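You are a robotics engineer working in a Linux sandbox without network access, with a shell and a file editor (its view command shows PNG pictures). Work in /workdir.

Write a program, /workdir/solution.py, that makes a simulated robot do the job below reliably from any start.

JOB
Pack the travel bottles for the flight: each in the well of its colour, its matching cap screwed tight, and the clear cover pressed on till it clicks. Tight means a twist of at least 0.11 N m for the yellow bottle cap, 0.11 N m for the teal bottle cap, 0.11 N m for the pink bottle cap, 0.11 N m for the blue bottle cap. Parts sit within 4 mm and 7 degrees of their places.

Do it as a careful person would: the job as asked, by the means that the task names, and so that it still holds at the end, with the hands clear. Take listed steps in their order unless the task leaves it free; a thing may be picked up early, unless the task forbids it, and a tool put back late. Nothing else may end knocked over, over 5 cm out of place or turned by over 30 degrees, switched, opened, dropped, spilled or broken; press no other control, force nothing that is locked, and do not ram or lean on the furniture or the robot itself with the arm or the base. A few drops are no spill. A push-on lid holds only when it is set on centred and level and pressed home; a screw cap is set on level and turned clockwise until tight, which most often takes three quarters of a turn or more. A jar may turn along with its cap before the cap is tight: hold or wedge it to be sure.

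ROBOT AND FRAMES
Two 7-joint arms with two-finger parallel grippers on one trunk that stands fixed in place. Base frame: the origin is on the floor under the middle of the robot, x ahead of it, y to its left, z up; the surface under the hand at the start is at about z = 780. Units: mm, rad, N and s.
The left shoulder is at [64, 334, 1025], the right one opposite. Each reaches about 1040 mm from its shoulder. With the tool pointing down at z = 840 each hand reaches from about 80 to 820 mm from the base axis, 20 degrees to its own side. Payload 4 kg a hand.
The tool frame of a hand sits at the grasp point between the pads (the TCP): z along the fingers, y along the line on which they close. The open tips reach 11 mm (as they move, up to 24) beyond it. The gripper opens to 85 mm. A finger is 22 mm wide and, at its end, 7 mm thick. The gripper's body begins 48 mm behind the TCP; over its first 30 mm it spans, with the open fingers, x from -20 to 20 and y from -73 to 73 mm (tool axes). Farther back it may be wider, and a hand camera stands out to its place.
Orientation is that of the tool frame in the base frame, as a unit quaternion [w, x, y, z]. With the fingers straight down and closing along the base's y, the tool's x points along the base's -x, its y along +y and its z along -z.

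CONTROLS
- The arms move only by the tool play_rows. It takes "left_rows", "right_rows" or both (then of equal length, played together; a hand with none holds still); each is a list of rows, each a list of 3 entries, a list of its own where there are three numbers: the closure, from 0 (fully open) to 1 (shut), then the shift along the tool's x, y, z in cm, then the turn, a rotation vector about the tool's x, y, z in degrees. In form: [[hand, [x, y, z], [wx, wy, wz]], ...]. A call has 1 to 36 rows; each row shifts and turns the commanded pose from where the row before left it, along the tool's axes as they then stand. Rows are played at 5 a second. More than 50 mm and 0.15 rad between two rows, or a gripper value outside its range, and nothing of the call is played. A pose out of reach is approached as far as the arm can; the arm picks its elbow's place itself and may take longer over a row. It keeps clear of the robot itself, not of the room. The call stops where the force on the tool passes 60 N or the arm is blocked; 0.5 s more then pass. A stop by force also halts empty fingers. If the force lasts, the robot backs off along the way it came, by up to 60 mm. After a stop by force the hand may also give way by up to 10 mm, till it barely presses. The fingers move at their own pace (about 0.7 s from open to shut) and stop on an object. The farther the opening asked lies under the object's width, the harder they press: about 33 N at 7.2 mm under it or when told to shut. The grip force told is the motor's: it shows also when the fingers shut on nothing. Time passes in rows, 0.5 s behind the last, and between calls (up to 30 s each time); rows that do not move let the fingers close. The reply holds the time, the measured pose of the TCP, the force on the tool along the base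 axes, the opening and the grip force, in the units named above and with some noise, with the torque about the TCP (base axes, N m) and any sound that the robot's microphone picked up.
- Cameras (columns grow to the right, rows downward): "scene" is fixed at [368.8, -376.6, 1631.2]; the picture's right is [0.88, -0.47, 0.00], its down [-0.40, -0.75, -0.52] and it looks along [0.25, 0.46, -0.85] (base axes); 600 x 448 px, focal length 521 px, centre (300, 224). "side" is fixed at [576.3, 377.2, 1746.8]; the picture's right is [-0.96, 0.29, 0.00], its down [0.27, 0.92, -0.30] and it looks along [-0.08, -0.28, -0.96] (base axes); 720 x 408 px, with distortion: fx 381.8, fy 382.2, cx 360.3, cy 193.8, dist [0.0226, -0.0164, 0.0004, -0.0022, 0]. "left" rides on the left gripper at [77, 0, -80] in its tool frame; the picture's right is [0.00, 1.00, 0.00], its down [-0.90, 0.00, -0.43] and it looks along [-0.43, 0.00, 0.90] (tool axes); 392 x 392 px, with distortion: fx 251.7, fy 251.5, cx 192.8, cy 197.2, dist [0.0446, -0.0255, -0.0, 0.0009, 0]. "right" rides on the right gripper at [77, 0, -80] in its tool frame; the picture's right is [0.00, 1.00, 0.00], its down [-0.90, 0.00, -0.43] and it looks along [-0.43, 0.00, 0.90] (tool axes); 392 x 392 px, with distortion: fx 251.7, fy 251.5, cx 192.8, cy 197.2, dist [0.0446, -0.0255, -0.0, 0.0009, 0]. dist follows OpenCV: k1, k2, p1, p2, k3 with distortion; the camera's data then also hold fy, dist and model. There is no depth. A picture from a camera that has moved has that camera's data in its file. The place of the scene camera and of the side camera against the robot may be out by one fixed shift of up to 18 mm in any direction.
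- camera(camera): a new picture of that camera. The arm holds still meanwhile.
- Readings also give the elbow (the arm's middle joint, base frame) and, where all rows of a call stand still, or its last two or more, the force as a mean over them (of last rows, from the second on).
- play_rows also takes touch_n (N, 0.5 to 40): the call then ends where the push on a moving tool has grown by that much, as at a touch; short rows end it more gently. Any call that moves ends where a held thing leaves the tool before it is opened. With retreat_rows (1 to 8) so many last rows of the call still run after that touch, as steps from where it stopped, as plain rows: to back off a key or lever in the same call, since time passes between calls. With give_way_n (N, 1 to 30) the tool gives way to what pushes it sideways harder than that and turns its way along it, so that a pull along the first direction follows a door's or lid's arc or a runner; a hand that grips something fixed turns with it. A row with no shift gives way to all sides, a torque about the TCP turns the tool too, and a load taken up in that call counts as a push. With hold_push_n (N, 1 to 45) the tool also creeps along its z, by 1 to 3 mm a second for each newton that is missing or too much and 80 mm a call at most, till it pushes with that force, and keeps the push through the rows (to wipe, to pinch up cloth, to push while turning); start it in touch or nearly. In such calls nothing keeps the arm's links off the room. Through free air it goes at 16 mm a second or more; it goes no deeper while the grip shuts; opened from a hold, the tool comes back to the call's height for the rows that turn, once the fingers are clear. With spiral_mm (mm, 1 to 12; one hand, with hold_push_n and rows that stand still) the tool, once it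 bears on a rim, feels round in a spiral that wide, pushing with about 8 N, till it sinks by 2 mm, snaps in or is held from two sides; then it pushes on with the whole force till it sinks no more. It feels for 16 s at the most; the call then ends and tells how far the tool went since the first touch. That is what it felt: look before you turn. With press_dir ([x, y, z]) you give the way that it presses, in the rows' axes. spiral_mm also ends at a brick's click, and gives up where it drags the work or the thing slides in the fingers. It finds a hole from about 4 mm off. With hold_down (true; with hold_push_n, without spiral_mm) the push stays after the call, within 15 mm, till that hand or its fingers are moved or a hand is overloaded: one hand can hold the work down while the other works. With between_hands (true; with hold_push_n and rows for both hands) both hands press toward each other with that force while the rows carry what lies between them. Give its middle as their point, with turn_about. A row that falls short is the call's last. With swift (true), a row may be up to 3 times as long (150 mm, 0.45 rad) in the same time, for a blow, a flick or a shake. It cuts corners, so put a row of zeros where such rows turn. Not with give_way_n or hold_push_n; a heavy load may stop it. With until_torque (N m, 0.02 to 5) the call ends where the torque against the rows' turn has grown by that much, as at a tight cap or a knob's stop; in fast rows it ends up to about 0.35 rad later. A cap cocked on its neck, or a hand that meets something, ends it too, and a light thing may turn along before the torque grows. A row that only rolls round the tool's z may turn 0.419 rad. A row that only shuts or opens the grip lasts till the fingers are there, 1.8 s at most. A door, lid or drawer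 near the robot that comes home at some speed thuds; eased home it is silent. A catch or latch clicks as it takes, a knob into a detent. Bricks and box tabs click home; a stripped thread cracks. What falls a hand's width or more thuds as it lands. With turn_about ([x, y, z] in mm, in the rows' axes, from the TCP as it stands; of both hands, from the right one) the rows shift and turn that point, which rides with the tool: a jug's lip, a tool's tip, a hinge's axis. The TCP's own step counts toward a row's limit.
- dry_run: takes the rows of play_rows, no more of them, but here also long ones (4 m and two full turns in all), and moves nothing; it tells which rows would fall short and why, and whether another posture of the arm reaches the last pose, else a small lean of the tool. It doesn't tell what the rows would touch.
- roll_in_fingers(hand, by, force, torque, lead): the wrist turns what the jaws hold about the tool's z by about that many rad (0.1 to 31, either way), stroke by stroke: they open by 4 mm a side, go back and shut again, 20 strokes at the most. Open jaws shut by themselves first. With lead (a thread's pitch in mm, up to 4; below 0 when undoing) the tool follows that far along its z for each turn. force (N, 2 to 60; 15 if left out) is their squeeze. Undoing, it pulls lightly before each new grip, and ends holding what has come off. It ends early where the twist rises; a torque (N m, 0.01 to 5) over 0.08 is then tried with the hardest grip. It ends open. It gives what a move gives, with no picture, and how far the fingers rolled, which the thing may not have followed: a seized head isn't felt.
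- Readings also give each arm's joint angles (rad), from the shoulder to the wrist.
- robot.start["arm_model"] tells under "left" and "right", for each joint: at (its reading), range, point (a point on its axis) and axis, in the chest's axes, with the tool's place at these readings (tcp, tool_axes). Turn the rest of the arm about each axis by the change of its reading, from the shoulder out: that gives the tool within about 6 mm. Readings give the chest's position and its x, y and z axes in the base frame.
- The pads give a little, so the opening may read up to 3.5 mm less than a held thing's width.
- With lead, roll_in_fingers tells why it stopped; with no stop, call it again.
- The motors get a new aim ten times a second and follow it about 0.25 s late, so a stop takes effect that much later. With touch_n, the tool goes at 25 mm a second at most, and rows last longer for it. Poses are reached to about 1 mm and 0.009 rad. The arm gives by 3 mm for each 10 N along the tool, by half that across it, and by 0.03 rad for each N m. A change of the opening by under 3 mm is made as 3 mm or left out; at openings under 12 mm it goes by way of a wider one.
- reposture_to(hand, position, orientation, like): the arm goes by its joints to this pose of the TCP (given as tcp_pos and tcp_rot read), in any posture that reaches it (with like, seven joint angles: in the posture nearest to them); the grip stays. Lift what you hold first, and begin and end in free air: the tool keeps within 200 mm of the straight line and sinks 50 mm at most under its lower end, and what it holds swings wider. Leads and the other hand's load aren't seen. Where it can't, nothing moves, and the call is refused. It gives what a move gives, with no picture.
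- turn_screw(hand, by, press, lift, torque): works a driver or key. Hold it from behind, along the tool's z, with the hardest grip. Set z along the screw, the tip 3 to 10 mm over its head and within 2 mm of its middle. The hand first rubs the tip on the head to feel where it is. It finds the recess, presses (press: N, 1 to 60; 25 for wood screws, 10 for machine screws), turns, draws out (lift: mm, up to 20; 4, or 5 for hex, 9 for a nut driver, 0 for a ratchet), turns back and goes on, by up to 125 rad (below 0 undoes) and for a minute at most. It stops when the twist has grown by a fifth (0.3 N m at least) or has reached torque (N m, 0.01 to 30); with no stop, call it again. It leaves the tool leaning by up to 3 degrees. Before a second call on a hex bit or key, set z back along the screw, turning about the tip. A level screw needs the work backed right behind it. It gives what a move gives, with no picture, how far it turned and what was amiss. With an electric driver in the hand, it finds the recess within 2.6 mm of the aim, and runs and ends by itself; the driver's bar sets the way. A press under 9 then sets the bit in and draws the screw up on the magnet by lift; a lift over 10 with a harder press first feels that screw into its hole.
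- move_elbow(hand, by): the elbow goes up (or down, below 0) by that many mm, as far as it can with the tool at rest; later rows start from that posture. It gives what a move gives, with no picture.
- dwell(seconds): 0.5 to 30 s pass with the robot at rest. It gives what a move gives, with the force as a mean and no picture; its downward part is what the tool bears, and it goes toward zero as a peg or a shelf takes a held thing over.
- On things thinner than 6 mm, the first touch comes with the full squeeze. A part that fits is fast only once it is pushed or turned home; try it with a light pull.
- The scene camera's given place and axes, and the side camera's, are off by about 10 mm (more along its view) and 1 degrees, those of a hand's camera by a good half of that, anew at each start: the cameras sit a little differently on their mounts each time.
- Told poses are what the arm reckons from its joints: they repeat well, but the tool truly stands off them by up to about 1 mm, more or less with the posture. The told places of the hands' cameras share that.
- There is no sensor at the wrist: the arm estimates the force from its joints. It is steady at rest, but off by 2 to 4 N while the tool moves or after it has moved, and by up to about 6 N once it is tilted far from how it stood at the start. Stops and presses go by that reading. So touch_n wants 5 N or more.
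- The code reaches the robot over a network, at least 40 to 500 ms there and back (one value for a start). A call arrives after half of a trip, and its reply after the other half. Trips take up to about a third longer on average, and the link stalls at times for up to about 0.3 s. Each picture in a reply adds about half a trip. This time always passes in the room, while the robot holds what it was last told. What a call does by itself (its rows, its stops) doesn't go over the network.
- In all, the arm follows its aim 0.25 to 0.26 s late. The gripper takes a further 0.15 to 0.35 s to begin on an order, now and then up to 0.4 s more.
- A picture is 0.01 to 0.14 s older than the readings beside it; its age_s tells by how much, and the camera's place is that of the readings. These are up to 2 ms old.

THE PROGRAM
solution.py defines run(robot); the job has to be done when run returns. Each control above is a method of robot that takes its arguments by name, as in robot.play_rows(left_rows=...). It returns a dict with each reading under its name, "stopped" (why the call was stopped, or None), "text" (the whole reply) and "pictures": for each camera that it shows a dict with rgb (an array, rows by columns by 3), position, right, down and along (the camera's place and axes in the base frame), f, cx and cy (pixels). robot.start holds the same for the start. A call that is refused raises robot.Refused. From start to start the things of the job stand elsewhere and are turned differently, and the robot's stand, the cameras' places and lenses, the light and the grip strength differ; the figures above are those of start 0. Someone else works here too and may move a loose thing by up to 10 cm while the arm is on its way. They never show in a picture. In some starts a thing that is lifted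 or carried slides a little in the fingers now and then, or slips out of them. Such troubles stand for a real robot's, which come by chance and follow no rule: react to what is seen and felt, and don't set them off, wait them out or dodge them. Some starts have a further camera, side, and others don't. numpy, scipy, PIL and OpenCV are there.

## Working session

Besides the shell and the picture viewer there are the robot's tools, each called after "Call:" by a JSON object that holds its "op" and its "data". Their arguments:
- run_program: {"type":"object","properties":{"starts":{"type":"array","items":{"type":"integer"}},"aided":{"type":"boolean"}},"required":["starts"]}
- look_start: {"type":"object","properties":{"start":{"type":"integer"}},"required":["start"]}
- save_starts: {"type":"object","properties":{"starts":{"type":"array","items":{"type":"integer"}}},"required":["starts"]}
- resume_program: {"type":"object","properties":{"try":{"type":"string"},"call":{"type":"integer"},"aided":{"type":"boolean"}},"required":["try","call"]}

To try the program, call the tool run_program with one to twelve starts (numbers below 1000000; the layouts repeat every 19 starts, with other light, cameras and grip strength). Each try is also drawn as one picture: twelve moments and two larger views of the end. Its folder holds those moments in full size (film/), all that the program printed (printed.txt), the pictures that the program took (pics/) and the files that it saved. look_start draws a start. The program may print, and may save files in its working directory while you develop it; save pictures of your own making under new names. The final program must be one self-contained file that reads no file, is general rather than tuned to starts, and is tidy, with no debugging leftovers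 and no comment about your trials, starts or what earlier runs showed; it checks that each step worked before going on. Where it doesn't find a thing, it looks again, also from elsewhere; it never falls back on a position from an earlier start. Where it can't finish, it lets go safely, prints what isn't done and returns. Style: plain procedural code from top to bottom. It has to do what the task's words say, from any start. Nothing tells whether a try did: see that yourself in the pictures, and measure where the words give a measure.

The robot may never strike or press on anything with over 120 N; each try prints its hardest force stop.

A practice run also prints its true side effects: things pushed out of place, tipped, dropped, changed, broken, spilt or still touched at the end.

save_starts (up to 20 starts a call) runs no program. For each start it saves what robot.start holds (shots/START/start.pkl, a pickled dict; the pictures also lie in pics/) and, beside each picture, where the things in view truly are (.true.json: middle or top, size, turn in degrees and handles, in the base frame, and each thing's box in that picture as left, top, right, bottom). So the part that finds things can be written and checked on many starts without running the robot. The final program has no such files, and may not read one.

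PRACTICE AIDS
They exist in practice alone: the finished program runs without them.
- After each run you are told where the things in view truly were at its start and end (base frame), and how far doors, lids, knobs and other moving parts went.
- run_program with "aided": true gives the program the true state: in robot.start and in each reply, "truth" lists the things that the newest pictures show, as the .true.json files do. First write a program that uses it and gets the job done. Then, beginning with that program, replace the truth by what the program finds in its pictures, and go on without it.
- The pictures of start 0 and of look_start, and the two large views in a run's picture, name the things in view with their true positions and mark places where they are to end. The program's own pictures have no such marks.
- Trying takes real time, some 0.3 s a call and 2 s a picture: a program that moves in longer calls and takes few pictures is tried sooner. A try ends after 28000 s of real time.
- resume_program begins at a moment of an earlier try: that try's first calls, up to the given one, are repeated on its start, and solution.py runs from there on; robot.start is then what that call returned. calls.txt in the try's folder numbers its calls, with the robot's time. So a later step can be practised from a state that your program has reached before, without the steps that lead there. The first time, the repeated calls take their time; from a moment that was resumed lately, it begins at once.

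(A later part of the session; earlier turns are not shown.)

Call:
{"op": "run_program", "data": {"starts": [5,62,81,157,13,20,12,0,3,15], "aided": true}}

```text
start 5: the program ran to its end; ended at 102 s after 62 calls; force stops 0; side effects: none; picture: runs/011_start5/film.png
truly, at the start (base frame, mm): bottle caddy middle [645.0, -160.0, 805.0], turned -90.0 degrees; yellow travel bottle middle [436.0, -454.0, 798.0], turned 9.0 degrees; teal travel bottle middle [439.0, -385.0, 798.0], turned -161.0 degrees; pink travel bottle middle [595.0, -460.0, 834.0], turned -90.0 degrees; blue travel bottle middle [705.0, -370.0, 834.0], turned -90.0 degrees; yellow bottle cap middle [498.0, -112.0, 795.0], turned -169.0 degrees; teal bottle cap middle [501.0, 211.0, 796.0], turned -90.0 degrees; pink bottle cap middle [498.0, 97.0, 795.0], turned 62.0 degrees; blue bottle cap middle [565.0, 100.0, 799.0], turned -90.0 degrees; clear caddy cover middle [745.0, 120.0, 852.0], turned -90.0 degrees; grey felt board middle [675.0, -160.0, 784.0], turned -90.0 degrees
truly, at the end (base frame, mm): bottle caddy middle [645.0, -160.0, 805.0], turned -90.0 degrees; yellow travel bottle middle [436.0, -454.0, 798.0], turned 9.0 degrees; teal travel bottle middle [439.0, -385.0, 798.0], turned -161.0 degrees; pink travel bottle middle [595.0, -460.0, 834.0], turned -90.0 degrees; blue travel bottle middle [705.0, -370.0, 834.0], turned -90.0 degrees; yellow bottle cap middle [498.0, -112.0, 795.0], turned -169.0 degrees; teal bottle cap middle [501.0, 211.0, 796.0], turned -90.0 degrees; pink bottle cap middle [498.0, 97.0, 795.0], turned 62.0 degrees; blue bottle cap middle [565.0, 100.0, 799.0], turned -90.0 degrees; clear caddy cover middle [745.0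, 120.0, 852.0], turned -90.0 degrees
truly, parts that move: iron heat dial turns from 0 (shut) to 270 (open) degrees: 0 at the start, 0 to 0 on the way, 0 at the end; left hasp turns from 0 (shut) to 100 (open) degrees: 100 at the start, 100 to 100 on the way, 100 at the end
35.   80.   20.] [-0.6  0.2  0.6  0.1 -0.1] [-0.2  0.8 -0.6  1.3  0.1  1.1  1.2] 
36.9 r 19 [ 605. -130.  945.  -55.   12.] [-0.1  0.   0.2  0.  -0.1] [ 0.6  0.7  0.3  1.2 -0.   1.2 -1.3] 
39.8 r 9 [ 545. -200.  905.    0.   50.] [ 0.1 -0.1 -0.1 -0.  -0.1] [ 1.3  0.8  1.3  2.4  0.7 -0.6 -1.3] 
45.7 r 11 [ 436. -454.  880.    0.   15.] [ 0.   0.  -0.7  0.1  0.2] [-0.9  0.4 -0.7  2.2  0.3  0.4  0. ] 
48.4 r 6 [ 439. -385.  880.    0.   15.] [-0.2 -0.4 -0.7 -0.1 -0.1] [-0.7  0.3 -0.6  2.2  0.4  0.4 -0.3] 
50.7 r 8 [ 595. -460.  925.    0.   15.] [ 0.7 -1.   1.2  0.  -0.1] [-0.7  0.6 -0.7  1.6  0.4  0.8 -0.1] 
52.9 r 6 [ 705. -370.  925.    0.   15.] [-0.1  1.1 -1.1 -0.1 -0.1] [-0.4  0.8 -0.6  1.2  0.5  1.  -0.3] 
56.1 r 11 [ 400. -430. 1100.    0.   25.] [-0.5 -0.7 -0.2  0.   0.2] [-1.2 -0.2 -0.6  1.9 -0.4  1.1  0.8] 
58.0 l 6 [450. 250. 900.   0.  20.] [ 0.4 -1.6 -1.   0.1  0.1] [ 0.1  0.2 -0.2  2.2  0.4  0.4 -0.7] 
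59.6 l 1 [450. 250. 900.   0.  20.] [0.3 1.  1.2 0.2 0. ] [ 0.   0.2 -0.3  2.2  0.4  0.4 -0.7] 
61.9 l 7 [ 430.   80. 1100.    0.   25.] [-0.2 -1.  -0.6 -0.1 -0.2] [ 0.4  0.1 -0.4  1.7  0.4  1.1 -1. ] 
64.4 l 5 [ 625.  100. 1030.    0.   15.] [-0.3  1.5  2.  -0.1  0.5] [ 0.3  0.6 -0.3  1.2  0.3  1.2 -0.6] 
66.4 l 6 [ 625. -130.  935.    0.   22.] [ 0.3 -1.  -2.   0.3 -0.4] [ 0.7  0.9 -0.2  0.8  0.5  1.2 -1. ] 
68.7 l 4 [ 585. -130. 1065.    0.   25.] [ 0.7  1.8  0.1  0.  -0. ] [ 0.8  0.8 -0.3  0.8  0.5  1.4 -1. ] 
71.6 l 11 [ 635. -120.  935.  -80.   20.] [ 1.  -0.5  1.4 -0.5 -0. ] [ 0.3  1.  -0.7  0.7  0.4  1.2  0.6] 
76.3 l 19 [ 605. -190.  945.   55.   12.] [-53.5  58.2  -1.7   0.5  -0.1] [ 0.8  1.1 -0.2  0.4  0.3  1.7 -1.8] 
78.8 l 9 [ 545. -120.  905.    0.   50.] [ 0.5  0.8  0.1 -0.5 -0.2] [ 1.1  0.8  0.1  1.6  1.2  0.7 -2. ] 
81.4 l 9 [ 498. -112.  860.    0.   20.] [ 0.2 -0.7  0.6  0.2  0. ] [ 0.8  0.8 -0.2  1.4  0.6  0.9 -1.3] 
85.0 l 14 [501. 211. 860.   0.  20.] [-0.3  0.   0.6  0.1 -0.2] [ 0.2  0.4 -0.1  2.1  0.6  0.3 -0.9] 
87.5 l 9 [498.  97. 860.   0.  20.] [-0.1  0.2 -0.3 -0.2  0.3] [ 0.5  0.5 -0.2  1.9  0.7  0.5 -1.2] 
92.2 l 19 [565. 100. 860. -90.   5.] [ 0.5  0.5 -0.1  0.1  0.1] [-0.   0.9 -0.8  1.4  0.6  1.1  0.8] 
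96.4 l 17 [ 745.  120. 1010.    0.   25.] [-1.  -0.5  0.4 -0.1 -0. ] [ 0.2  0.8 -0.3  1.   0.4  1.1 -0.6] 
98.2 l 5 [735. 120. 975.   0.  40.] [ 0.3  0.2  0.5  0.3 -0. ] [ 0.4  0.6 -0.1  1.4  0.7  0.5 -1. ] 
101.7 l 14 [ 400.  430. 1100.    0.   25.] [ 0.2  1.1 -2.2 -0.1  0.4] [-0.5 -0.2 -0.1  1.9 -0.3  1.   0.6]

start 62: the program ran to its end; ended at 109 s after 62 calls; force stops 0; side effects: none; picture: runs/011_start62/film.png
truly, at the start (base frame, mm): bottle caddy middle [645.0, -160.0, 805.0], turned -90.0 degrees; yellow travel bottle middle [436.0, -454.0, 798.0], turned 9.0 degrees; teal travel bottle middle [439.0, -385.0, 798.0], turned -161.0 degrees; pink travel bottle middle [595.0, -460.0, 834.0], turned -90.0 degrees; blue travel bottle middle [705.0, -370.0, 834.0], turned -90.0 degrees; yellow bottle cap middle [498.0, -112.0, 795.0], turned -169.0 degrees; teal bottle cap middle [501.0, 211.0, 796.0], turned -90.0 degrees; pink bottle cap middle [498.0, 97.0, 795.0], turned 62.0 degrees; blue bottle cap middle [565.0, 100.0, 799.0], turned -90.0 degrees; clear caddy cover middle [745.0, 120.0, 852.0], turned -90.0 degrees; grey felt board middle [675.0, -160.0, 784.0], turned -90.0 degrees
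truly, at the end (base frame, mm): bottle caddy middle [645.0, -160.0, 805.0], turned -90.0 degrees; yellow travel bottle middle [436.0, -454.0, 798.0], turned 9.0 degrees; teal travel bottle middle [439.0, -385.0, 798.0], turned -161.0 degrees; pink travel bottle middle [595.0, -460.0, 834.0], turned -90.0 degrees; blue travel bottle middle [705.0, -370.0, 834.0], turned -90.0 degrees; yellow bottle cap middle [498.0, -112.0, 795.0], turned -169.0 degrees; teal bottle cap middle [501.0, 211.0, 796.0], turned -90.0 degrees; pink bottle cap middle [498.0, 97.0, 795.0], turned 62.0 degrees; blue bottle cap middle [565.0, 100.0, 799.0], turned -90.0 degrees; clear caddy cover middle [745.0, 120.0, 852.0], turned -90.0 degrees
truly, parts that move: iron heat dial turns from 0 (shut) to 270 (open) degrees: 0 at the start, 0 to 0 on the way, 0 at the end; left hasp turns from 0 (shut) to 100 (open) degrees: 100 at the start, 100 to 100 on the way, 100 at the end
0.   20.] [ 0.3 -0.3  1.2  0.2  0.2] [-0.2  0.8 -0.6  1.3  0.1  1.1  1.2] 
39.1 r 19 [ 605. -130.  945.  -55.   12.] [-0.4  0.5 -0.1 -0.4  0.1] [ 0.6  0.7  0.3  1.2 -0.   1.2 -1.3] 
42.2 r 9 [ 545. -200.  905.    0.   50.] [ 0.2 -0.4  0.1  0.3  0.2] [ 1.3  0.8  1.3  2.4  0.7 -0.6 -1.3] 
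47.9 r 11 [ 436. -454.  880.    0.   15.] [ 0.4 -0.7 -1.4  0.  -0.2] [ 0.4  0.5  1.1  2.2  2.2 -0.7 -1.8] 
50.0 r 6 [ 439. -385.  880.    0.   15.] [ 0.2 -0.4  0.6  0.  -0.2] [ 0.7  0.4  1.2  2.2  2.2 -0.7 -2. ] 
52.6 r 8 [ 595. -460.  925.    0.   15.] [-0.4  1.4  0.9 -0.   0.2] [ 0.4  0.7  1.1  1.6  2.3 -1.  -2.2] 
54.9 r 6 [ 705. -370.  925.    0.   15.] [-0.3  1.1  0.2  0.   0.2] [ 0.4  0.9  1.1  1.3  2.2 -1.2 -2.5] 
58.4 r 11 [ 400. -430. 1100.    0.   25.] [ 0.5 -1.2  0.3  0.1 -0. ] [ 1.4  0.4  2.4  2.   2.5 -1.3 -2. ] 
61.0 l 6 [450. 250. 900.   0.  20.] [ 0.5  0.4  1.   0.2 -0.1] [ 0.1  0.2 -0.3  2.2  0.4  0.4 -0.7] 
63.4 l 1 [450. 250. 900.   0.  20.] [ 0.5 -1.  -0.4 -0.4  0. ] [ 0.1  0.2 -0.3  2.2  0.4  0.4 -0.7] 
66.4 l 7 [ 430.   80. 1100.    0.   25.] [ 0.1  0.1 -1.2  0.2 -0.2] [ 0.4  0.1 -0.4  1.7  0.4  1.1 -1. ] 
69.1 l 5 [ 625.  100. 1030.    0.   15.] [-0.6 -0.6  3.6  0.1  0.3] [ 0.3  0.6 -0.3  1.2  0.3  1.2 -0.6] 
71.2 l 6 [ 625. -130.  935.    0.   22.] [ 0.3  0.3  0.1 -0.1  0. ] [ 0.7  0.9 -0.2  0.8  0.5  1.2 -1. ] 
73.6 l 4 [ 585. -130. 1065.    0.   25.] [ 0.1  0.4 -1.6  0.2  0.2] [ 0.8  0.8 -0.2  0.8  0.5  1.4 -1. ] 
76.7 l 11 [ 635. -120.  935.  -80.   20.] [ 0.1  0.2 -0.9 -0.3  0. ] [ 0.3  1.1 -0.8  0.7  0.4  1.2  0.6] 
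81.4 l 19 [ 605. -190.  945.   55.   12.] [-53.1  57.9   0.4   0.2  -0.1] [ 0.8  1.1 -0.2  0.4  0.3  1.7 -1.8] 
84.4 l 9 [ 545. -120.  905.    0.   50.] [ 0.3  0.7 -0.3 -0.1 -0.1] [ 1.1  0.8  0.1  1.6  1.2  0.7 -2. ] 
87.1 l 9 [ 498. -112.  860.    0.   20.] [ 0.4 -1.   0.3 -0.1  0. ] [ 0.8  0.8 -0.2  1.4  0.6  0.8 -1.3] 
90.8 l 14 [501. 211. 860.   0.  20.] [ 0.1  0.7  1.5 -0.1 -0.2] [ 0.2  0.4 -0.2  2.1  0.6  0.3 -0.9] 
93.7 l 9 [498.  97. 860.   0.  20.] [-0.3 -0.2 -0.6  0.3  0.1] [ 0.5  0.5 -0.2  1.9  0.7  0.5 -1.2] 
98.5 l 19 [565. 100. 860. -90.   5.] [ 0.2  0.2  0.7 -0.1  0.2] [-0.   0.9 -0.8  1.4  0.6  1.1  0.8] 
103.0 l 17 [ 745.  120. 1010.    0.   25.] [-0.2 -0.3  1.3 -0.2  0.4] [ 0.2  0.8 -0.3  1.   0.5  1.  -0.6] 
104.8 l 4 [735. 120. 975.   0.  40.] [-0.1  0.  -0.7  0.2 -0.3] [ 0.3  0.6 -0.1  1.4  0.7  0.5 -1. ] 
108.8 l 14 [ 400.  430. 1100.    0.   25.] [ 0.   1.2 -0.6 -0.2  0.2] [-0.6 -0.2 -0.1  1.9 -0.3  1.   0.6]

start 81: the program ran to its end; ended at 110 s after 62 calls; force stops 0; side effects: none; picture: runs/011_start81/film.png
truly, at the start (base frame, mm): bottle caddy middle [645.0, -160.0, 805.0], turned -90.0 degrees; yellow travel bottle middle [436.0, -454.0, 798.0], turned 9.0 degrees; teal travel bottle middle [439.0, -385.0, 798.0], turned -161.0 degrees; pink travel bottle middle [595.0, -460.0, 834.0], turned -90.0 degrees; blue travel bottle middle [705.0, -370.0, 834.0], turned -90.0 degrees; yellow bottle cap middle [498.0, -112.0, 795.0], turned -169.0 degrees; teal bottle cap middle [501.0, 211.0, 796.0], turned -90.0 degrees; pink bottle cap middle [498.0, 97.0, 795.0], turned 62.0 degrees; blue bottle cap middle [565.0, 100.0, 799.0], turned -90.0 degrees; clear caddy cover middle [745.0, 120.0, 852.0],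 turned -90.0 degrees; grey felt board middle [675.0, -160.0, 784.0], turned -90.0 degrees
truly, at the end (base frame, mm): bottle caddy middle [645.0, -160.0, 805.0], turned -90.0 degrees; yellow travel bottle middle [436.0, -454.0, 798.0], turned 9.0 degrees; teal travel bottle middle [439.0, -385.0, 798.0], turned -161.0 degrees; pink travel bottle middle [595.0, -460.0, 834.0], turned -90.0 degrees; blue travel bottle middle [705.0, -370.0, 834.0], turned -90.0 degrees; yellow bottle cap middle [498.0, -112.0, 795.0], turned -169.0 degrees; teal bottle cap middle [501.0, 211.0, 796.0], turned -90.0 degrees; pink bottle cap middle [498.0, 97.0, 795.0], turned 62.0 degrees; blue bottle cap middle [565.0, 100.0, 799.0], turned -90.0 degrees; clear caddy cover middle [745.0, 120.0, 852.0], turned -90.0 degrees
truly, parts that move: iron heat dial turns from 0 (shut) to 270 (open) degrees: 0 at the start, 0 to 0 on the way, 0 at the end; left hasp turns from 0 (shut) to 100 (open) degrees: 100 at the start, 100 to 100 on the way, 100 at the end
0.   20.] [ 0.7 -0.2  0.   0.3  0. ] [-0.2  0.8 -0.6  1.3  0.   1.1  1.2] 
38.7 r 19 [ 605. -130.  945.  -55.   12.] [-0.2 -0.2  0.3  0.2 -0. ] [ 0.6  0.7  0.4  1.2 -0.   1.2 -1.3] 
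41.8 r 9 [ 545. -200.  905.    0.   50.] [ 0.1  0.5 -0.2  0.   0.1] [ 1.3  0.8  1.3  2.4  0.7 -0.6 -1.3] 
47.6 r 11 [ 436. -454.  880.    0.   15.] [-0.7  0.3 -1.9 -0.1  0.1] [-0.9  0.4 -0.6  2.2  0.3  0.4  0.1] 
50.5 r 6 [ 439. -385.  880.    0.   15.] [ 0.7 -0.5  0.3 -0.  -0.1] [-0.7  0.3 -0.6  2.2  0.4  0.4 -0.3] 
53.2 r 8 [ 595. -460.  925.    0.   15.] [ 0.  -0.4 -0.4 -0.1  0.1] [-0.7  0.6 -0.6  1.6  0.4  0.8 -0.1] 
55.4 r 6 [ 705. -370.  925.    0.   15.] [-0.3 -0.8 -0.4  0.1 -0.1] [-0.4  0.8 -0.6  1.2  0.5  1.  -0.2] 
58.7 r 11 [ 400. -430. 1100.    0.   25.] [-0.3  0.7  0.6 -0.2  0.2] [-1.2 -0.2 -0.6  1.9 -0.4  1.1  0.8] 
61.4 l 6 [450. 250. 900.   0.  20.] [ 0.1 -0.2  0.9  0.4  0. ] [ 0.1  0.2 -0.2  2.2  0.4  0.4 -0.7] 
63.7 l 1 [450. 250. 900.   0.  20.] [-0.2 -1.2 -0.3 -0.   0. ] [ 0.1  0.2 -0.2  2.2  0.4  0.4 -0.7] 
66.8 l 7 [ 430.   80. 1100.    0.   25.] [ 0.8  1.2  0.  -0.  -0.2] [ 0.4  0.1 -0.4  1.7  0.4  1.1 -1. ] 
69.5 l 5 [ 625.  100. 1030.    0.   15.] [-1.2 -1.7  1.2 -0.1 -0.1] [ 0.3  0.6 -0.4  1.2  0.4  1.2 -0.6] 
72.4 l 6 [ 625. -130.  935.    0.   22.] [ 0.8  2.2 -0.9  0.1  0.3] [ 0.7  0.9 -0.2  0.8  0.5  1.1 -1. ] 
74.9 l 4 [ 585. -130. 1065.    0.   25.] [ 0.8 -1.3 -0.4 -0.2 -0.2] [ 0.8  0.8 -0.2  0.7  0.5  1.4 -1. ] 
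78.1 l 11 [ 635. -120.  935.  -80.   20.] [ 0.   0.   0.3 -0.   0.2] [ 0.3  1.1 -0.8  0.7  0.5  1.2  0.6] 
82.9 l 19 [ 605. -190.  945.   55.   12.] [-52.3  58.5  -0.4   0.1   0.1] [ 0.8  1.1 -0.1  0.4  0.3  1.7 -1.8] 
85.6 l 9 [ 545. -120.  905.    0.   50.] [-0.2  0.5  0.4 -0.  -0.3] [ 1.1  0.8  0.1  1.6  1.2  0.7 -2. ] 
88.3 l 9 [ 498. -112.  860.    0.   20.] [ 0.  -0.5  0.1 -0.1  0.1] [ 0.8  0.8 -0.2  1.4  0.6  0.9 -1.3] 
92.1 l 14 [501. 211. 860.   0.  20.] [-1.4  0.5 -0.6  0.   0. ] [ 0.2  0.4 -0.1  2.1  0.6  0.3 -0.9] 
94.8 l 9 [498.  97. 860.   0.  20.] [ 0.8 -0.9  1.1  0.   0. ] [ 0.5  0.5 -0.2  1.9  0.7  0.5 -1.2] 
99.5 l 19 [565. 100. 860. -90.   5.] [ 0.  -0.3 -0.7  0.2  0. ] [-0.   0.9 -0.8  1.4  0.6  1.1  0.8] 
103.8 l 17 [ 745.  120. 1010.    0.   25.] [-0.3  0.3  1.  -0.2  0.1] [ 0.2  0.8 -0.3  1.   0.4  1.  -0.6] 
105.7 l 4 [735. 120. 975.   0.  40.] [-0.2  0.4 -0.7  0.1 -0. ] [ 0.3  0.6 -0.1  1.5  0.8  0.5 -1. ] 
109.5 l 14 [ 400.  430. 1100.    0.   25.] [-0.2  0.1 -1.7 -0.2 -0. ] [-0.6 -0.2 -0.1  1.9 -0.3  1.   0.6]

start 157: the program ran to its end; ended at 107 s after 62 calls; force stops 0; side effects: none; picture: runs/011_start157/film.png
truly, at the start (base frame, mm): bottle caddy middle [645.0, -160.0, 805.0], turned -90.0 degrees; yellow travel bottle middle [436.0, -454.0, 798.0], turned 9.0 degrees; teal travel bottle middle [439.0, -385.0, 798.0], turned -161.0 degrees; pink travel bottle middle [595.0, -460.0, 834.0], turned -90.0 degrees; blue travel bottle middle [705.0, -370.0, 834.0], turned -90.0 degrees; yellow bottle cap middle [498.0, -112.0, 795.0], turned -169.0 degrees; teal bottle cap middle [501.0, 211.0, 796.0], turned -90.0 degrees; pink bottle cap middle [498.0, 97.0, 795.0], turned 62.0 degrees; blue bottle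 cap middle [565.0, 100.0, 799.0], turned -90.0 degrees; clear caddy cover middle [745.0, 120.0, 852.0], turned -90.0 degrees; grey felt board middle [675.0, -160.0, 784.0], turned -90.0 degrees
truly, at the end (base frame, mm): bottle caddy middle [645.0, -160.0, 805.0], turned -90.0 degrees; yellow travel bottle middle [436.0, -454.0, 798.0], turned 9.0 degrees; teal travel bottle middle [439.0, -385.0, 798.0], turned -161.0 degrees; pink travel bottle middle [595.0, -460.0, 834.0], turned -90.0 degrees; blue travel bottle middle [705.0, -370.0, 834.0], turned -90.0 degrees; yellow bottle cap middle [498.0, -112.0, 795.0], turned -169.0 degrees; teal bottle cap middle [501.0, 211.0, 796.0], turned -90.0 degrees; pink bottle cap middle [498.0, 97.0, 795.0], turned 62.0 degrees; blue bottle cap middle [565.0, 100.0, 799.0], turned -90.0 degrees; clear caddy cover middle [745.0, 120.0, 852.0], turned -90.0 degrees
truly, parts that move: iron heat dial turns from 0 (shut) to 270 (open) degrees: 0 at the start, 0 to 0 on the way, 0 at the end; left hasp turns from 0 (shut) to 100 (open) degrees: 100 at the start, 100 to 100 on the way, 100 at the end
 935.   80.   20.] [ 0.6 -0.1  0.9 -0.1 -0.1] [-0.2  0.8 -0.6  1.3  0.1  1.1  1.2] 
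39.2 r 19 [ 605. -130.  945.  -55.   12.] [-1.   0.5 -0.2  0.  -0.1] [ 0.6  0.7  0.3  1.2 -0.   1.2 -1.3] 
42.3 r 9 [ 545. -200.  905.    0.   50.] [ 0.2 -0.9  0.1  0.1 -0.2] [ 1.3  0.8  1.3  2.4  0.7 -0.6 -1.3] 
48.2 r 11 [ 436. -454.  880.    0.   15.] [ 0.3  1.6 -1.2 -0.2  0.1] [-0.9  0.4 -0.6  2.2  0.3  0.4  0. ] 
51.0 r 6 [ 439. -385.  880.    0.   15.] [-0.4 -1.   0.5  0.3  0.1] [-0.7  0.3 -0.7  2.2  0.4  0.4 -0.2] 
53.6 r 8 [ 595. -460.  925.    0.   15.] [-0.2  0.1  0.2  0.1  0.1] [-0.7  0.6 -0.7  1.6  0.4  0.8 -0.1] 
55.9 r 6 [ 705. -370.  925.    0.   15.] [-0.1 -0.9 -0.6 -0.3  0.1] [-0.4  0.8 -0.6  1.2  0.5  1.  -0.3] 
59.0 r 11 [ 400. -430. 1100.    0.   25.] [ 0.7 -0.5  1.6  0.1 -0. ] [-1.2 -0.2 -0.6  1.9 -0.4  1.1  0.8] 
61.0 l 6 [450. 250. 900.   0.  20.] [-0.7 -1.4  0.   0.  -0.1] [ 0.1  0.2 -0.2  2.2  0.4  0.4 -0.7] 
62.6 l 1 [450. 250. 900.   0.  20.] [ 0.8  0.8  0.2  0.  -0.1] [ 0.1  0.2 -0.2  2.2  0.4  0.4 -0.7] 
65.0 l 7 [ 430.   80. 1100.    0.   25.] [-1.3  0.7  0.1  0.1  0.2] [ 0.4  0.1 -0.4  1.7  0.4  1.1 -1. ] 
67.6 l 5 [ 625.  100. 1030.    0.   15.] [ 0.2 -1.1  0.8 -0.2 -0.1] [ 0.3  0.6 -0.4  1.1  0.4  1.2 -0.6] 
70.5 l 6 [ 625. -130.  935.    0.   22.] [1.3 1.1 0.5 0.3 0.1] [ 0.7  0.9 -0.2  0.8  0.5  1.2 -1. ] 
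72.9 l 4 [ 585. -130. 1065.    0.   25.] [ 0.2  0.  -0.7 -0.  -0. ] [ 0.8  0.8 -0.2  0.7  0.5  1.4 -1. ] 
76.0 l 11 [ 635. -120.  935.  -80.   20.] [-0.3 -0.1  0.7 -0.1  0.3] [ 0.3  1.1 -0.8  0.7  0.4  1.2  0.6] 
80.6 l 19 [ 605. -190.  945.   55.   12.] [-52.5  58.   -0.2   0.2   0.5] [ 0.8  1.1 -0.1  0.4  0.3  1.7 -1.8] 
83.3 l 9 [ 545. -120.  905.    0.   50.] [ 0.1  1.1 -0.6 -0.3  0.1] [ 1.1  0.8  0.1  1.6  1.2  0.7 -2. ] 
86.2 l 10 [ 498. -112.  860.    0.   20.] [-0.1 -0.5  0.3  0.1  0. ] [ 0.8  0.8 -0.2  1.4  0.6  0.9 -1.3] 
89.8 l 14 [501. 211. 860.   0.  20.] [ 0.   0.4  0.5  0.2 -0.1] [ 0.2  0.4 -0.1  2.1  0.5  0.3 -0.8] 
92.6 l 9 [498.  97. 860.   0.  20.] [-0.7 -1.3 -0.1 -0.4 -0.2] [ 0.5  0.5 -0.2  1.9  0.6  0.5 -1.1] 
97.3 l 19 [565. 100. 860. -90.   5.] [-0.3  0.4  0.1  0.  -0.1] [-0.   0.9 -0.7  1.4  0.5  1.1  0.8] 
101.6 l 17 [ 745.  120. 1010.    0.   25.] [0.5 0.9 0.7 0.2 0.3] [ 0.2  0.8 -0.3  1.   0.4  1.  -0.6] 
103.4 l 4 [735. 120. 975.   0.  40.] [-0.6 -0.1 -0.3 -0.  -0.4] [ 0.3  0.6 -0.2  1.4  0.8  0.5 -1. ] 
107.1 l 14 [ 400.  430. 1100.    0.   25.] [-0.1  0.   0.2 -0.3  0.3] [-0.6 -0.2 -0.1  1.9 -0.3  1.   0.6]

start 13: the program ran to its end; ended at 113 s after 62 calls; force stops 0; side effects: none; picture: runs/011_start13/film.png
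truly, at the start (base frame, mm): bottle caddy middle [599.0, -53.0, 805.0], turned -90.0 degrees; yellow travel bottle middle [659.0, -353.0, 834.0], turned -90.0 degrees; teal travel bottle middle [393.0, -37.0, 798.0], turned 4.0 degrees; pink travel bottle middle [391.0, -325.0, 798.0], turned 3.0 degrees; blue travel bottle middle [659.0, -263.0, 834.0], turned -90.0 degrees; yellow bottle cap middle [481.0, 356.0, 799.0], turned -162.0 degrees; teal bottle cap middle [529.0, 277.0, 799.0], turned -90.0 degrees; pink bottle cap middle [589.0, 207.0, 799.0], turned -90.0 degrees; blue bottle cap middle [519.0, 207.0, 799.0], turned -90.0 degrees; clear caddy cover middle [699.0, 227.0, 852.0], turned -90.0 degrees; grey felt board middle [629.0, -53.0, 784.0], turned -90.0 degrees
truly, at the end (base frame, mm): bottle caddy middle [599.0, -53.0, 805.0], turned -90.0 degrees; yellow travel bottle middle [659.0, -353.0, 834.0], turned -90.0 degrees; teal travel bottle middle [393.0, -37.0, 798.0], turned 4.0 degrees; pink travel bottle middle [391.0, -325.0, 798.0], turned 3.0 degrees; blue travel bottle middle [659.0, -263.0, 834.0], turned -90.0 degrees; yellow bottle cap middle [481.0, 356.0, 799.0], turned -162.0 degrees; teal bottle cap middle [529.0, 277.0, 799.0], turned -90.0 degrees; pink bottle cap middle [589.0, 207.0, 799.0], turned -90.0 degrees; blue bottle cap middle [519.0, 207.0, 799.0], turned -90.0 degrees; clear caddy cover middle [699.0, 227.0, 852.0], turned -90.0 degrees; iron heat dial middle [745.0, -585.0, 865.0], turned to 0.0 degrees (shut 0.0, open 270.0)
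truly, parts that move: iron heat dial turns from 0 (shut) to 270 (open) degrees: 0 at the start, 0 to 0 on the way, 0 at the end
2  1.5  0.4  1.  -0.8] 
35.3 r 11 [589. -93. 935.  80.  20.] [-0.4 -0.8 -0.5  0.3 -0.1] [-0.1  0.7 -0.7  1.4  0.2  1.   0.9] 
40.4 r 19 [559. -23. 945. -55.  12.] [ 0.3  0.5  0.9 -0.3 -0.1] [ 0.8  0.7  0.2  1.1  0.1  1.3 -1.6] 
44.4 r 9 [499. -93. 905.   0.  50.] [ 0.3  0.  -0.7 -0.3  0.4] [ 1.6  0.8  1.2  2.3  0.3 -0.2 -1.1] 
48.0 r 11 [ 659. -353.  925.    0.   15.] [ 2.7  0.3  0.4  0.5 -0.2] [ 0.   0.6  0.1  1.4 -0.1  0.8  0.1] 
51.8 r 13 [393. -37. 880.   0.  15.] [-0.3  1.1 -1.5 -0.5  0.1] [ 1.   0.4  0.2  2.   0.2  0.6 -1. ] 
55.7 r 11 [ 391. -325.  880.    0.   15.] [ 1.8  0.4 -0.1  0.3  0.1] [ 0.3  0.2  0.4  2.4 -0.2  0.3  0.2] 
58.9 r 10 [ 659. -263.  925.    0.   15.] [ 0.3  0.2 -0.9 -0.2 -0.1] [ 0.4  0.6  0.4  1.4 -0.3  0.9  0.1] 
62.1 r 11 [ 400. -430. 1100.    0.   25.] [ 0.1 -1.2  0.9  0.3 -0. ] [ 0.3 -0.2  0.6  2.   0.   1.   0.3] 
64.7 l 6 [450. 250. 900.   0.  20.] [1.6 0.7 1.  0.2 0.1] [ 0.1  0.2 -0.2  2.2  0.4  0.4 -0.7] 
67.2 l 1 [450. 250. 900.   0.  20.] [-1.  -0.5 -0.6  0.1  0. ] [ 0.1  0.2 -0.2  2.2  0.4  0.4 -0.7] 
69.6 l 7 [ 430.   80. 1100.    0.   25.] [ 0.  -1.4 -0.8 -0.2 -0.2] [ 0.4  0.1 -0.4  1.7  0.4  1.1 -1. ] 
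71.6 l 5 [ 579.  207. 1030.    0.   15.] [ 0.4  0.8  0.2 -0.1 -0.1] [ 0.1  0.4 -0.3  1.5  0.2  1.1 -0.4] 
74.6 l 6 [579. -23. 935.   0.  22.] [0.9 0.6 1.1 0.2 0.3] [ 0.6  0.7 -0.2  1.4  0.5  0.9 -1. ] 
77.1 l 4 [ 539.  -23. 1065.    0.   25.] [ 0.2 -0.5 -1.4  0.  -0. ] [ 0.7  0.5 -0.2  1.3  0.5  1.1 -1. ] 
80.3 l 11 [589. -13. 935. -80.  20.] [-0.6 -0.8  0.9 -0.1 -0.1] [ 0.1  0.8 -0.8  1.2  0.4  1.   0.7] 
85.3 l 19 [559. -83. 945.  55.  12.] [ 0.4  0.2 -0.8  0.2 -0.1] [ 0.8  0.9  0.   0.7  0.2  1.5 -1.7] 
88.3 l 9 [499. -13. 905.   0.  50.] [-0.9  0.2 -0.1 -0.1 -0.3] [ 1.5  0.7  0.7  2.   1.3  0.3 -2.3] 
94.4 l 19 [481. 356. 860. -90.   5.] [ 1.8 -1.   0.4  0.1  0. ] [-0.8  0.9 -1.2  1.8  0.8  1.1  0.9] 
97.2 l 9 [529. 277. 860. -90.   5.] [-0.1 -0.1 -0.1 -0.2 -0.1] [-0.6  0.9 -1.1  1.7  0.8  1.1  0.8] 
100.1 l 9 [589. 207. 860. -90.   5.] [ 0.   0.4 -0.5  0.2  0.1] [-0.3  1.  -1.1  1.4  0.8  1.2  0.8] 
102.7 l 8 [519. 207. 860. -90.   5.] [-0.3 -0.1  0.8 -0.3  0.1] [-0.4  0.9 -1.1  1.7  0.8  1.1  0.7] 
107.1 l 17 [ 699.  227. 1010.    0.   25.] [ 0.7  0.2  0.6 -0.1  0.3] [-0.2  0.6 -0.7  1.3  0.6  0.9 -0.6] 
109.1 l 4 [689. 227. 975.   0.  40.] [-1.1  1.   0.3  0.1 -0. ] [-0.1  0.5 -0.5  1.7  1.1  0.4 -1.1] 
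113.1 l 11 [ 400.  430. 1100.    0.   25.] [-0.1 -1.4  0.3  0.2 -0. ] [-1.3 -0.2 -0.7  1.9 -0.5  1.1  0.8]

start 20: the program ran to its end; ended at 120 s after 62 calls; force stops 0; side effects: none; picture: runs/011_start20/film.png
truly, at the start (base frame, mm): bottle caddy middle [645.0, -160.0, 805.0], turned -90.0 degrees; yellow travel bottle middle [705.0, -460.0, 834.0], turned -90.0 degrees; teal travel bottle middle [595.0, -370.0, 834.0], turned -90.0 degrees; pink travel bottle middle [595.0, -460.0, 834.0], turned -90.0 degrees; blue travel bottle middle [438.0, -446.0, 798.0], turned 108.0 degrees; yellow bottle cap middle [500.0, 77.0, 795.0], turned -94.0 degrees; teal bottle cap middle [535.0, 250.0, 799.0], turned -33.0 degrees; pink bottle cap middle [635.0, 100.0, 799.0], turned -90.0 degrees; blue bottle cap middle [500.0, -124.0, 795.0], turned -166.0 degrees; clear caddy cover middle [745.0, 120.0, 852.0], turned -90.0 degrees; grey felt board middle [675.0, -160.0, 784.0], turned -90.0 degrees
truly, at the end (base frame, mm): bottle caddy middle [645.0, -160.0, 805.0], turned -90.0 degrees; yellow travel bottle middle [705.0, -460.0, 834.0], turned -90.0 degrees; teal travel bottle middle [595.0, -370.0, 834.0], turned -90.0 degrees; pink travel bottle middle [595.0, -460.0, 834.0], turned -90.0 degrees; blue travel bottle middle [438.0, -446.0, 798.0], turned 108.0 degrees; yellow bottle cap middle [500.0, 77.0, 795.0], turned -94.0 degrees; teal bottle cap middle [535.0, 250.0, 799.0], turned -33.0 degrees; pink bottle cap middle [635.0, 100.0, 799.0], turned -90.0 degrees; blue bottle cap middle [444.0, -97.0, 790.0], turned -147.0 degrees; clear caddy cover middle [745.0, 120.0, 852.0], turned -90.0 degrees
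truly, parts that move: middle table drawer slides from 0 (shut) to 340 (open) mm: 0 at the start, 0 to 0 on the way, 0 at the end; iron heat dial turns from 0 (shut) to 270 (open) degrees: 0 at the start, 0 to 0 on the way, 0 at the end; left table drawer slides from 0 (shut) to 340 (open) mm: 0 at the start, 0 to 0 on the way, 0 at the end
80.   20.] [ 0.1 -0.9  0.3  0.1 -0.1] [-0.3  0.8 -0.6  1.3  0.1  1.1  1.2] 
42.4 r 19 [ 605. -130.  945.  -55.   12.] [ 0.2  1.5 -0.7  0.   0.4] [ 0.6  0.7  0.3  1.2  0.   1.2 -1.3] 
45.9 r 9 [ 545. -200.  905.    0.   50.] [-0.3 -0.8  0.1 -0.  -0.1] [ 1.3  0.8  1.3  2.4  0.7 -0.6 -1.3] 
51.0 r 11 [ 705. -460.  925.    0.   15.] [ 0.1 -0.8  1.   0.  -0.1] [ 0.2  0.9  1.   1.2  2.2 -1.2 -2.4] 
53.5 r 6 [ 595. -370.  925.    0.   15.] [-0.6  0.3 -1.1  0.   0.1] [ 0.6  0.7  1.1  1.7  2.3 -1.  -2.4] 
56.0 r 5 [ 595. -460.  925.    0.   15.] [ 0.4  0.4  0.2 -0.   0.1] [ 0.3  0.7  1.   1.6  2.3 -1.  -2.2] 
59.4 r 7 [ 438. -446.  880.    0.   15.] [-0.2  0.5  0.4  0.1  0.1] [ 0.4  0.4  1.   2.2  2.2 -0.7 -1.9] 
63.9 r 7 [ 400. -430. 1100.    0.   25.] [ 0.9 -0.6 -0.2 -0.4 -0.2] [ 1.5  0.4  2.4  2.   2.5 -1.2 -2.1] 
66.7 l 6 [450. 250. 900.   0.  20.] [ 0.5  0.3  0.8  0.5 -0.2] [ 0.1  0.2 -0.2  2.2  0.4  0.4 -0.6] 
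69.5 l 1 [450. 250. 900.   0.  20.] [-1.  -1.  -0.3 -0.1 -0.1] [ 0.1  0.2 -0.2  2.2  0.4  0.4 -0.7] 
73.0 l 7 [ 430.   80. 1100.    0.   25.] [ 0.3  1.4 -0.1 -0.   0.2] [ 0.4  0.1 -0.4  1.7  0.4  1.1 -1. ] 
75.3 l 5 [ 625.  100. 1030.    0.   15.] [-0.2 -0.8 -0.9 -0.2 -0.3] [ 0.2  0.6 -0.4  1.1  0.4  1.2 -0.6] 
77.8 l 6 [ 625. -130.  935.    0.   22.] [0.6 0.5 1.2 0.2 0.3] [ 0.7  0.9 -0.2  0.8  0.5  1.2 -1. ] 
80.7 l 4 [ 585. -130. 1065.    0.   25.] [-0.7 -1.2  0.3 -0.1 -0.2] [ 0.8  0.8 -0.2  0.7  0.5  1.4 -1. ] 
84.3 l 11 [ 635. -120.  935.  -80.   20.] [ 0.6  0.6 -0.1 -0.2  0.2] [ 0.3  1.  -0.8  0.7  0.4  1.2  0.6] 
89.4 l 19 [ 605. -190.  945.   55.   12.] [-52.3  57.8   1.1  -0.    0. ] [ 0.8  1.1 -0.1  0.4  0.3  1.7 -1.8] 
92.5 l 9 [ 545. -120.  905.    0.   50.] [ 0.3  1.1 -0.6  0.  -0.2] [ 1.1  0.8  0.1  1.6  1.2  0.7 -2. ] 
95.8 l 10 [500.  77. 860.   0.  20.] [-0.8 -0.1 -0.1 -0.1  0. ] [ 0.5  0.5 -0.1  1.9  0.6  0.5 -1.2] 
100.9 l 19 [535. 250. 860. -90.   5.] [-0.1  0.3  0.3  0.1  0. ] [-0.4  0.7 -0.8  1.6  0.5  0.9  1. ] 
104.5 l 11 [635. 100. 860. -90.   5.] [-0.4 -0.1  0.7  0.1  0. ] [ 0.   1.  -0.7  1.1  0.5  1.2  0.9] 
109.5 l 19 [ 500. -124.  860.    0.   20.] [ 0.5 -0.1  0.8  0.   0. ] [ 0.8  0.8 -0.2  1.3  0.5  0.9 -1.3] 
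113.6 l 13 [ 745.  120. 1010.    0.   25.] [ 0.1  0.5 -1.5 -0.  -0.3] [ 0.2  0.8 -0.3  1.   0.4  1.  -0.5] 
115.9 l 5 [735. 120. 975.   0.  40.] [-0.7 -0.9 -0.2  0.   0.1] [ 0.4  0.6 -0.   1.5  0.6  0.5 -0.9] 
120.0 l 14 [ 400.  430. 1100.    0.   25.] [-0.9 -0.4 -0.1  0.1  0.2] [-0.4 -0.2  0.   1.9 -0.2  1.   0.5]

start 12: the program ran to its end; ended at 101 s after 62 calls; force stops 0; side effects: none; picture: runs/011_start12/film.png
truly, at the start (base frame, mm): bottle caddy middle [695.0, -10.0, 805.0], turned -90.0 degrees; yellow travel bottle middle [755.0, -310.0, 834.0], turned -90.0 degrees; teal travel bottle middle [488.0, -296.0, 798.0], turned 81.0 degrees; pink travel bottle middle [645.0, -310.0, 834.0], turned -90.0 degrees; blue travel bottle middle [755.0, -220.0, 834.0], turned -90.0 degrees; yellow bottle cap middle [625.0, 180.0, 799.0], turned -90.0 degrees; teal bottle cap middle [548.0, 372.0, 795.0], turned 83.0 degrees; pink bottle cap middle [548.0, -9.0, 795.0], turned 121.0 degrees; blue bottle cap middle [664.0, 396.0, 799.0], turned 165.0 degrees; clear caddy cover middle [795.0, 270.0, 852.0], turned -90.0 degrees; grey felt board middle [725.0, -10.0, 784.0], turned -90.0 degrees
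truly, at the end (base frame, mm): bottle caddy middle [695.0, -10.0, 805.0], turned -90.0 degrees; yellow travel bottle middle [755.0, -310.0, 834.0], turned -90.0 degrees; teal travel bottle middle [488.0, -296.0, 798.0], turned 81.0 degrees; pink travel bottle middle [645.0, -310.0, 834.0], turned -90.0 degrees; blue travel bottle middle [755.0, -220.0, 834.0], turned -90.0 degrees; yellow bottle cap middle [625.0, 180.0, 799.0], turned -90.0 degrees; teal bottle cap middle [548.0, 372.0, 795.0], turned 83.0 degrees; pink bottle cap middle [548.0, -9.0, 795.0], turned 121.0 degrees; blue bottle cap middle [664.0, 396.0, 799.0], turned 165.0 degrees; clear caddy cover middle [795.0, 270.0, 852.0], turned -90.0 degrees; left hasp middle [544.0, -740.0, 873.0], turned to 100.0 degrees (shut 0.0, open 100.0)
truly, parts that move: iron heat dial turns from 0 (shut) to 270 (open) degrees: 0 at the start, 0 to 0 on the way, 0 at the end; left hasp turns from 0 (shut) to 100 (open) degrees: 100 at the start, 100 to 100 on the way, 100 at the end
 0.4  1.1 -0.7] 
30.1 r 11 [685. -50. 935.  80.  20.] [ 0.2 -0.4  0.2  0.2  0.2] [ 0.   1.  -0.7  0.9  0.3  1.2  0.9] 
34.6 r 19 [655.  20. 945. -55.  12.] [ 0.4 -0.3 -0.8 -0.4  0.3] [ 0.6  1.1  0.   0.3  0.2  1.7 -1.6] 
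37.8 r 9 [595. -50. 905.   0.  50.] [-1.   0.2  0.4  0.4 -0.1] [ 1.5  0.9  1.1  2.   1.2 -0.2 -2.1] 
41.4 r 11 [ 755. -310.  925.    0.   15.] [-1.1 -1.4  1.9 -0.4  0.2] [-0.1  0.9 -0.3  1.   0.3  1.1 -0.2] 
44.1 r 10 [ 488. -296.  880.    0.   15.] [-0.4 -0.3  0.3  0.1 -0.1] [-0.2  0.4 -0.3  2.1  0.4  0.5 -0.4] 
46.3 r 7 [ 645. -310.  925.    0.   15.] [ 0.6  0.5  0.   0.1 -0.2] [-0.2  0.6 -0.4  1.5  0.3  0.8 -0.3] 
48.4 r 6 [ 755. -220.  925.    0.   15.] [ 0.1  0.1 -0.8  0.1  0.2] [ 0.   0.9 -0.3  0.9  0.4  1.1 -0.4] 
51.6 r 13 [ 400. -430. 1100.    0.   25.] [-0.5 -1.2 -0.5  0.  -0. ] [-0.7 -0.2 -0.2  1.9 -0.3  1.   0.6] 
53.7 l 6 [450. 250. 900.   0.  20.] [-0.8 -0.7  0.6 -0.1 -0.2] [ 0.   0.2 -0.3  2.2  0.4  0.4 -0.7] 
55.1 l 1 [450. 250. 900.   0.  20.] [ 0.   0.3 -0.4 -0.1  0.2] [ 0.1  0.2 -0.3  2.2  0.5  0.4 -0.7] 
57.3 l 7 [ 430.   80. 1100.    0.   25.] [ 0.4 -1.   0.7 -0.1 -0.3] [ 0.4  0.1 -0.5  1.7  0.4  1.1 -1. ] 
59.6 l 8 [ 675.  250. 1030.    0.   15.] [0.4 1.  0.2 0.1 0.1] [-0.   0.6 -0.3  1.1  0.2  1.2 -0.3] 
61.5 l 6 [675.  20. 935.   0.  22.] [ 0.9  0.3 -0.1  0.   0.3] [ 0.5  0.8 -0.2  1.1  0.4  0.9 -0.8] 
63.0 l 4 [ 635.   20. 1065.    0.   25.] [-1.3  0.3 -0.3 -0.2 -0.2] [ 0.5  0.6 -0.2  1.1  0.4  1.1 -0.8] 
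65.9 l 11 [685.  30. 935. -80.  20.] [0.8 0.2 0.5 0.  0.1] [ 0.1  1.  -0.7  0.9  0.3  1.2  0.9] 
70.4 l 19 [655. -40. 945.  55.  12.] [-11.    7.7  -0.9   0.3  -0. ] [ 0.6  1.1  0.   0.4  0.2  1.7 -1.6] 
73.5 l 9 [595.  30. 905.   0.  50.] [ 0.2  0.9  0.7 -0.2 -0.3] [ 1.4  0.8  1.   1.9  1.4 -0.1 -2.2] 
78.6 l 19 [625. 180. 860. -90.   5.] [-0.3  0.5  0.1  0.2 -0.3] [-0.3  1.1 -1.1  1.2  0.9  1.3  0.8] 
83.1 l 19 [548. 372. 860.   0.  20.] [ 1.3 -0.1  0.3 -0.2  0.1] [-0.6  0.6 -0.7  2.   0.9  0.5 -0.7] 
87.2 l 16 [548.  -9. 860.   0.  20.] [-0.5 -0.1 -1.7 -0.1 -0.1] [ 0.4  0.8 -0.6  1.6  1.   0.9 -1.4] 
91.7 l 19 [664. 396. 860. -90.   5.] [ 0.9  0.1  1.4 -0.1 -0.1] [-0.6  1.2 -1.2  1.1  1.   1.4  1.2] 
96.0 l 17 [ 795.  270. 1010.    0.   25.] [-0.9 -0.1  0.3  0.1  0.3] [-0.2  0.9 -0.9  0.9  0.9  1.2 -0.5] 
97.6 l 4 [785. 270. 975.   0.  40.] [-0.2  0.2  0.6 -0.   0.1] [-0.4  0.8 -0.9  1.4  1.2  0.7 -1. ] 
100.9 l 13 [ 400.  430. 1100.    0.   25.] [ 0.   0.1  0.4 -0.1 -0.2] [-1.9  0.6 -2.1  1.9  0.6  1.2 -0.4]

start 0: the program ran to its end; ended at 105 s after 62 calls; force stops 0; side effects: none; picture: runs/011_start0/film.png
truly, at the start (base frame, mm): bottle caddy middle [575.0, 43.0, 805.0], turned -89.0 degrees; yellow travel bottle middle [642.0, -256.0, 834.0], turned -89.0 degrees; teal travel bottle middle [530.0, -168.0, 834.0], turned -89.0 degrees; pink travel bottle middle [532.0, -258.0, 834.0], turned -89.0 degrees; blue travel bottle middle [640.0, -166.0, 834.0], turned -89.0 degrees; yellow bottle cap middle [461.0, 442.0, 799.0], turned -10.0 degrees; teal bottle cap middle [498.0, 371.0, 799.0], turned -89.0 degrees; pink bottle cap middle [559.0, 303.0, 799.0], turned -89.0 degrees; blue bottle cap middle [514.0, 446.0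, 799.0], turned -132.0 degrees; clear caddy cover middle [669.0, 325.0, 852.0], turned -89.0 degrees; grey felt board middle [605.0, 44.0, 784.0], turned -89.0 degrees
truly, at the end (base frame, mm): bottle caddy middle [575.0, 43.0, 805.0], turned -89.0 degrees; yellow travel bottle middle [642.0, -256.0, 834.0], turned -89.0 degrees; teal travel bottle middle [530.0, -168.0, 834.0], turned -89.0 degrees; pink travel bottle middle [532.0, -258.0, 834.0], turned -89.0 degrees; blue travel bottle middle [640.0, -166.0, 834.0], turned -89.0 degrees; yellow bottle cap middle [461.0, 442.0, 799.0], turned -10.0 degrees; teal bottle cap middle [498.0, 371.0, 799.0], turned -89.0 degrees; pink bottle cap middle [559.0, 303.0, 799.0], turned -89.0 degrees; blue bottle cap middle [514.0, 446.0, 799.0], turned -132.0 degrees; clear caddy cover middle [669.0, 325.0, 852.0], turned -89.0 degrees; left hasp middle [444.0, -690.0, 873.0], turned to 100.0 degrees (shut 0.0, open 100.0); iron heat dial middle [745.0, -485.0, 865.0], turned to 0.0 degrees (shut 0.0, open 270.0)
truly, parts that move: iron heat dial turns from 0 (shut) to 270 (open) degrees: 0 at the start, 0 to 0 on the way, 0 at the end; left hasp turns from 0 (shut) to 100 (open) degrees: 100 at the start, 100 to 100 on the way, 100 at the end
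5  1.1 -1. ] 
34.2 r 11 [565.   3. 935.  80.  20.] [ 0.5  1.3  0.6 -0.4  0.1] [ 0.   0.8 -0.8  1.4  0.3  0.9  0.6] 
38.7 r 18 [535.  73. 945. -55.  12.] [-0.2 -0.4 -0.2  0.3  0.2] [ 0.8  0.9  0.1  0.9  0.1  1.4 -1.8] 
41.4 r 9 [475.   3. 905.   0.  50.] [-0.4  0.1  0.3  0.1 -0.5] [ 1.6  0.7  0.8  2.1  1.4  0.3 -2.4] 
45.0 r 11 [ 642. -256.  925.    0.   15.] [-0.2 -0.4  0.6  0.   0.4] [-0.1  0.6 -0.4  1.5  0.3  0.8 -0.4] 
47.0 r 6 [ 530. -168.  925.    0.   15.] [-0.8  0.4 -0.1 -0.  -0.2] [ 0.1  0.4 -0.4  1.8  0.4  0.7 -0.7] 
48.9 r 5 [ 532. -258.  925.    0.   15.] [ 0.4  0.5 -0.1 -0.  -0.1] [-0.1  0.4 -0.4  1.9  0.3  0.7 -0.5] 
51.0 r 6 [ 640. -166.  925.    0.   15.] [ 0.2 -0.7  0.4 -0.2  0.1] [ 0.1  0.7 -0.3  1.4  0.4  0.9 -0.6] 
54.2 r 12 [ 400. -430. 1100.    0.   25.] [ 0.1 -0.3 -0.5  0.   0.1] [-0.6 -0.2 -0.1  1.9 -0.3  1.   0.6] 
56.7 l 6 [450. 250. 900.   0.  20.] [-0.5  1.3  0.6 -0.2 -0.1] [ 0.1  0.2 -0.2  2.2  0.4  0.4 -0.7] 
58.9 l 1 [450. 250. 900.   0.  20.] [-0.3 -1.  -1.  -0.1 -0.1] [ 0.1  0.2 -0.2  2.2  0.4  0.4 -0.7] 
61.7 l 7 [ 430.   80. 1100.    0.   25.] [ 0.4  1.   1.1 -0.  -0. ] [ 0.4  0.1 -0.4  1.7  0.4  1.1 -1. ] 
64.6 l 7 [ 555.  303. 1030.    0.   15.] [-0.8  0.2  0.6  0.1  0.1] [-0.1  0.3 -0.2  1.6  0.1  1.  -0.1] 
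67.2 l 6 [555.  73. 935.   0.  22.] [ 0.5  1.6 -0.6  0.1  0. ] [ 0.5  0.5 -0.1  1.7  0.4  0.7 -0.9] 
68.7 l 4 [ 515.   73. 1065.    0.   25.] [-0.9 -0.9 -0.2 -0.2 -0. ] [ 0.5  0.3 -0.2  1.6  0.4  1.  -0.9] 
72.4 l 11 [565.  83. 935. -80.  20.] [ 0.4 -0.5  0.5  0.1  0.1] [-0.1  0.7 -0.7  1.5  0.2  0.9  0.9] 
77.6 l 19 [535.  13. 945.  55.  12.] [ 0.7  0.6 -0.5 -0.   0.4] [ 0.8  0.7  0.2  1.2  0.1  1.3 -1.6] 
81.3 l 9 [475.  83. 905.   0.  50.] [-1.  -0.4  0.1  0.2 -0.5] [ 1.5  0.6  0.7  2.3  2.1  0.4 -2.9] 
88.0 l 19 [461. 442. 860. -90.   5.] [ 1.   0.2  0.3  0.  -0.1] [-0.1  0.5  0.3  1.9  2.9 -0.8 -1. ] 
90.3 l 8 [498. 371. 860. -90.   5.] [-0.3  0.1  0.4  0.1  0.1] [ 0.1  0.5  0.3  1.8  2.8 -0.9 -1.1] 
93.0 l 9 [559. 303. 860. -90.   5.] [ 0.2  0.2 -0.1 -0.1  0.1] [ 0.2  0.7  0.4  1.6  2.8 -0.9 -1.3] 
95.7 l 10 [514. 446. 860. -90.   5.] [-0.1 -0.2  0.7 -0.  -0.1] [-0.   0.6  0.4  1.7  2.8 -0.9 -1. ] 
99.9 l 17 [ 669.  325. 1010.    0.   25.] [-0.2 -1.6  0.7  0.1  0.3] [ 0.5  0.5  0.8  1.5  2.5 -0.9 -2.7] 
101.7 l 4 [659. 325. 975.   0.  40.] [-0.8  0.6 -0.2  0.2 -0.1] [ 0.5  0.4  0.6  1.9  2.1 -0.3 -2.2] 
105.0 l 10 [ 400.  430. 1100.    0.   25.] [ 0.   0.6  0.1 -0.3  0.4] [ 0.  -0.2  0.4  2.   3.1 -1.  -2.8]

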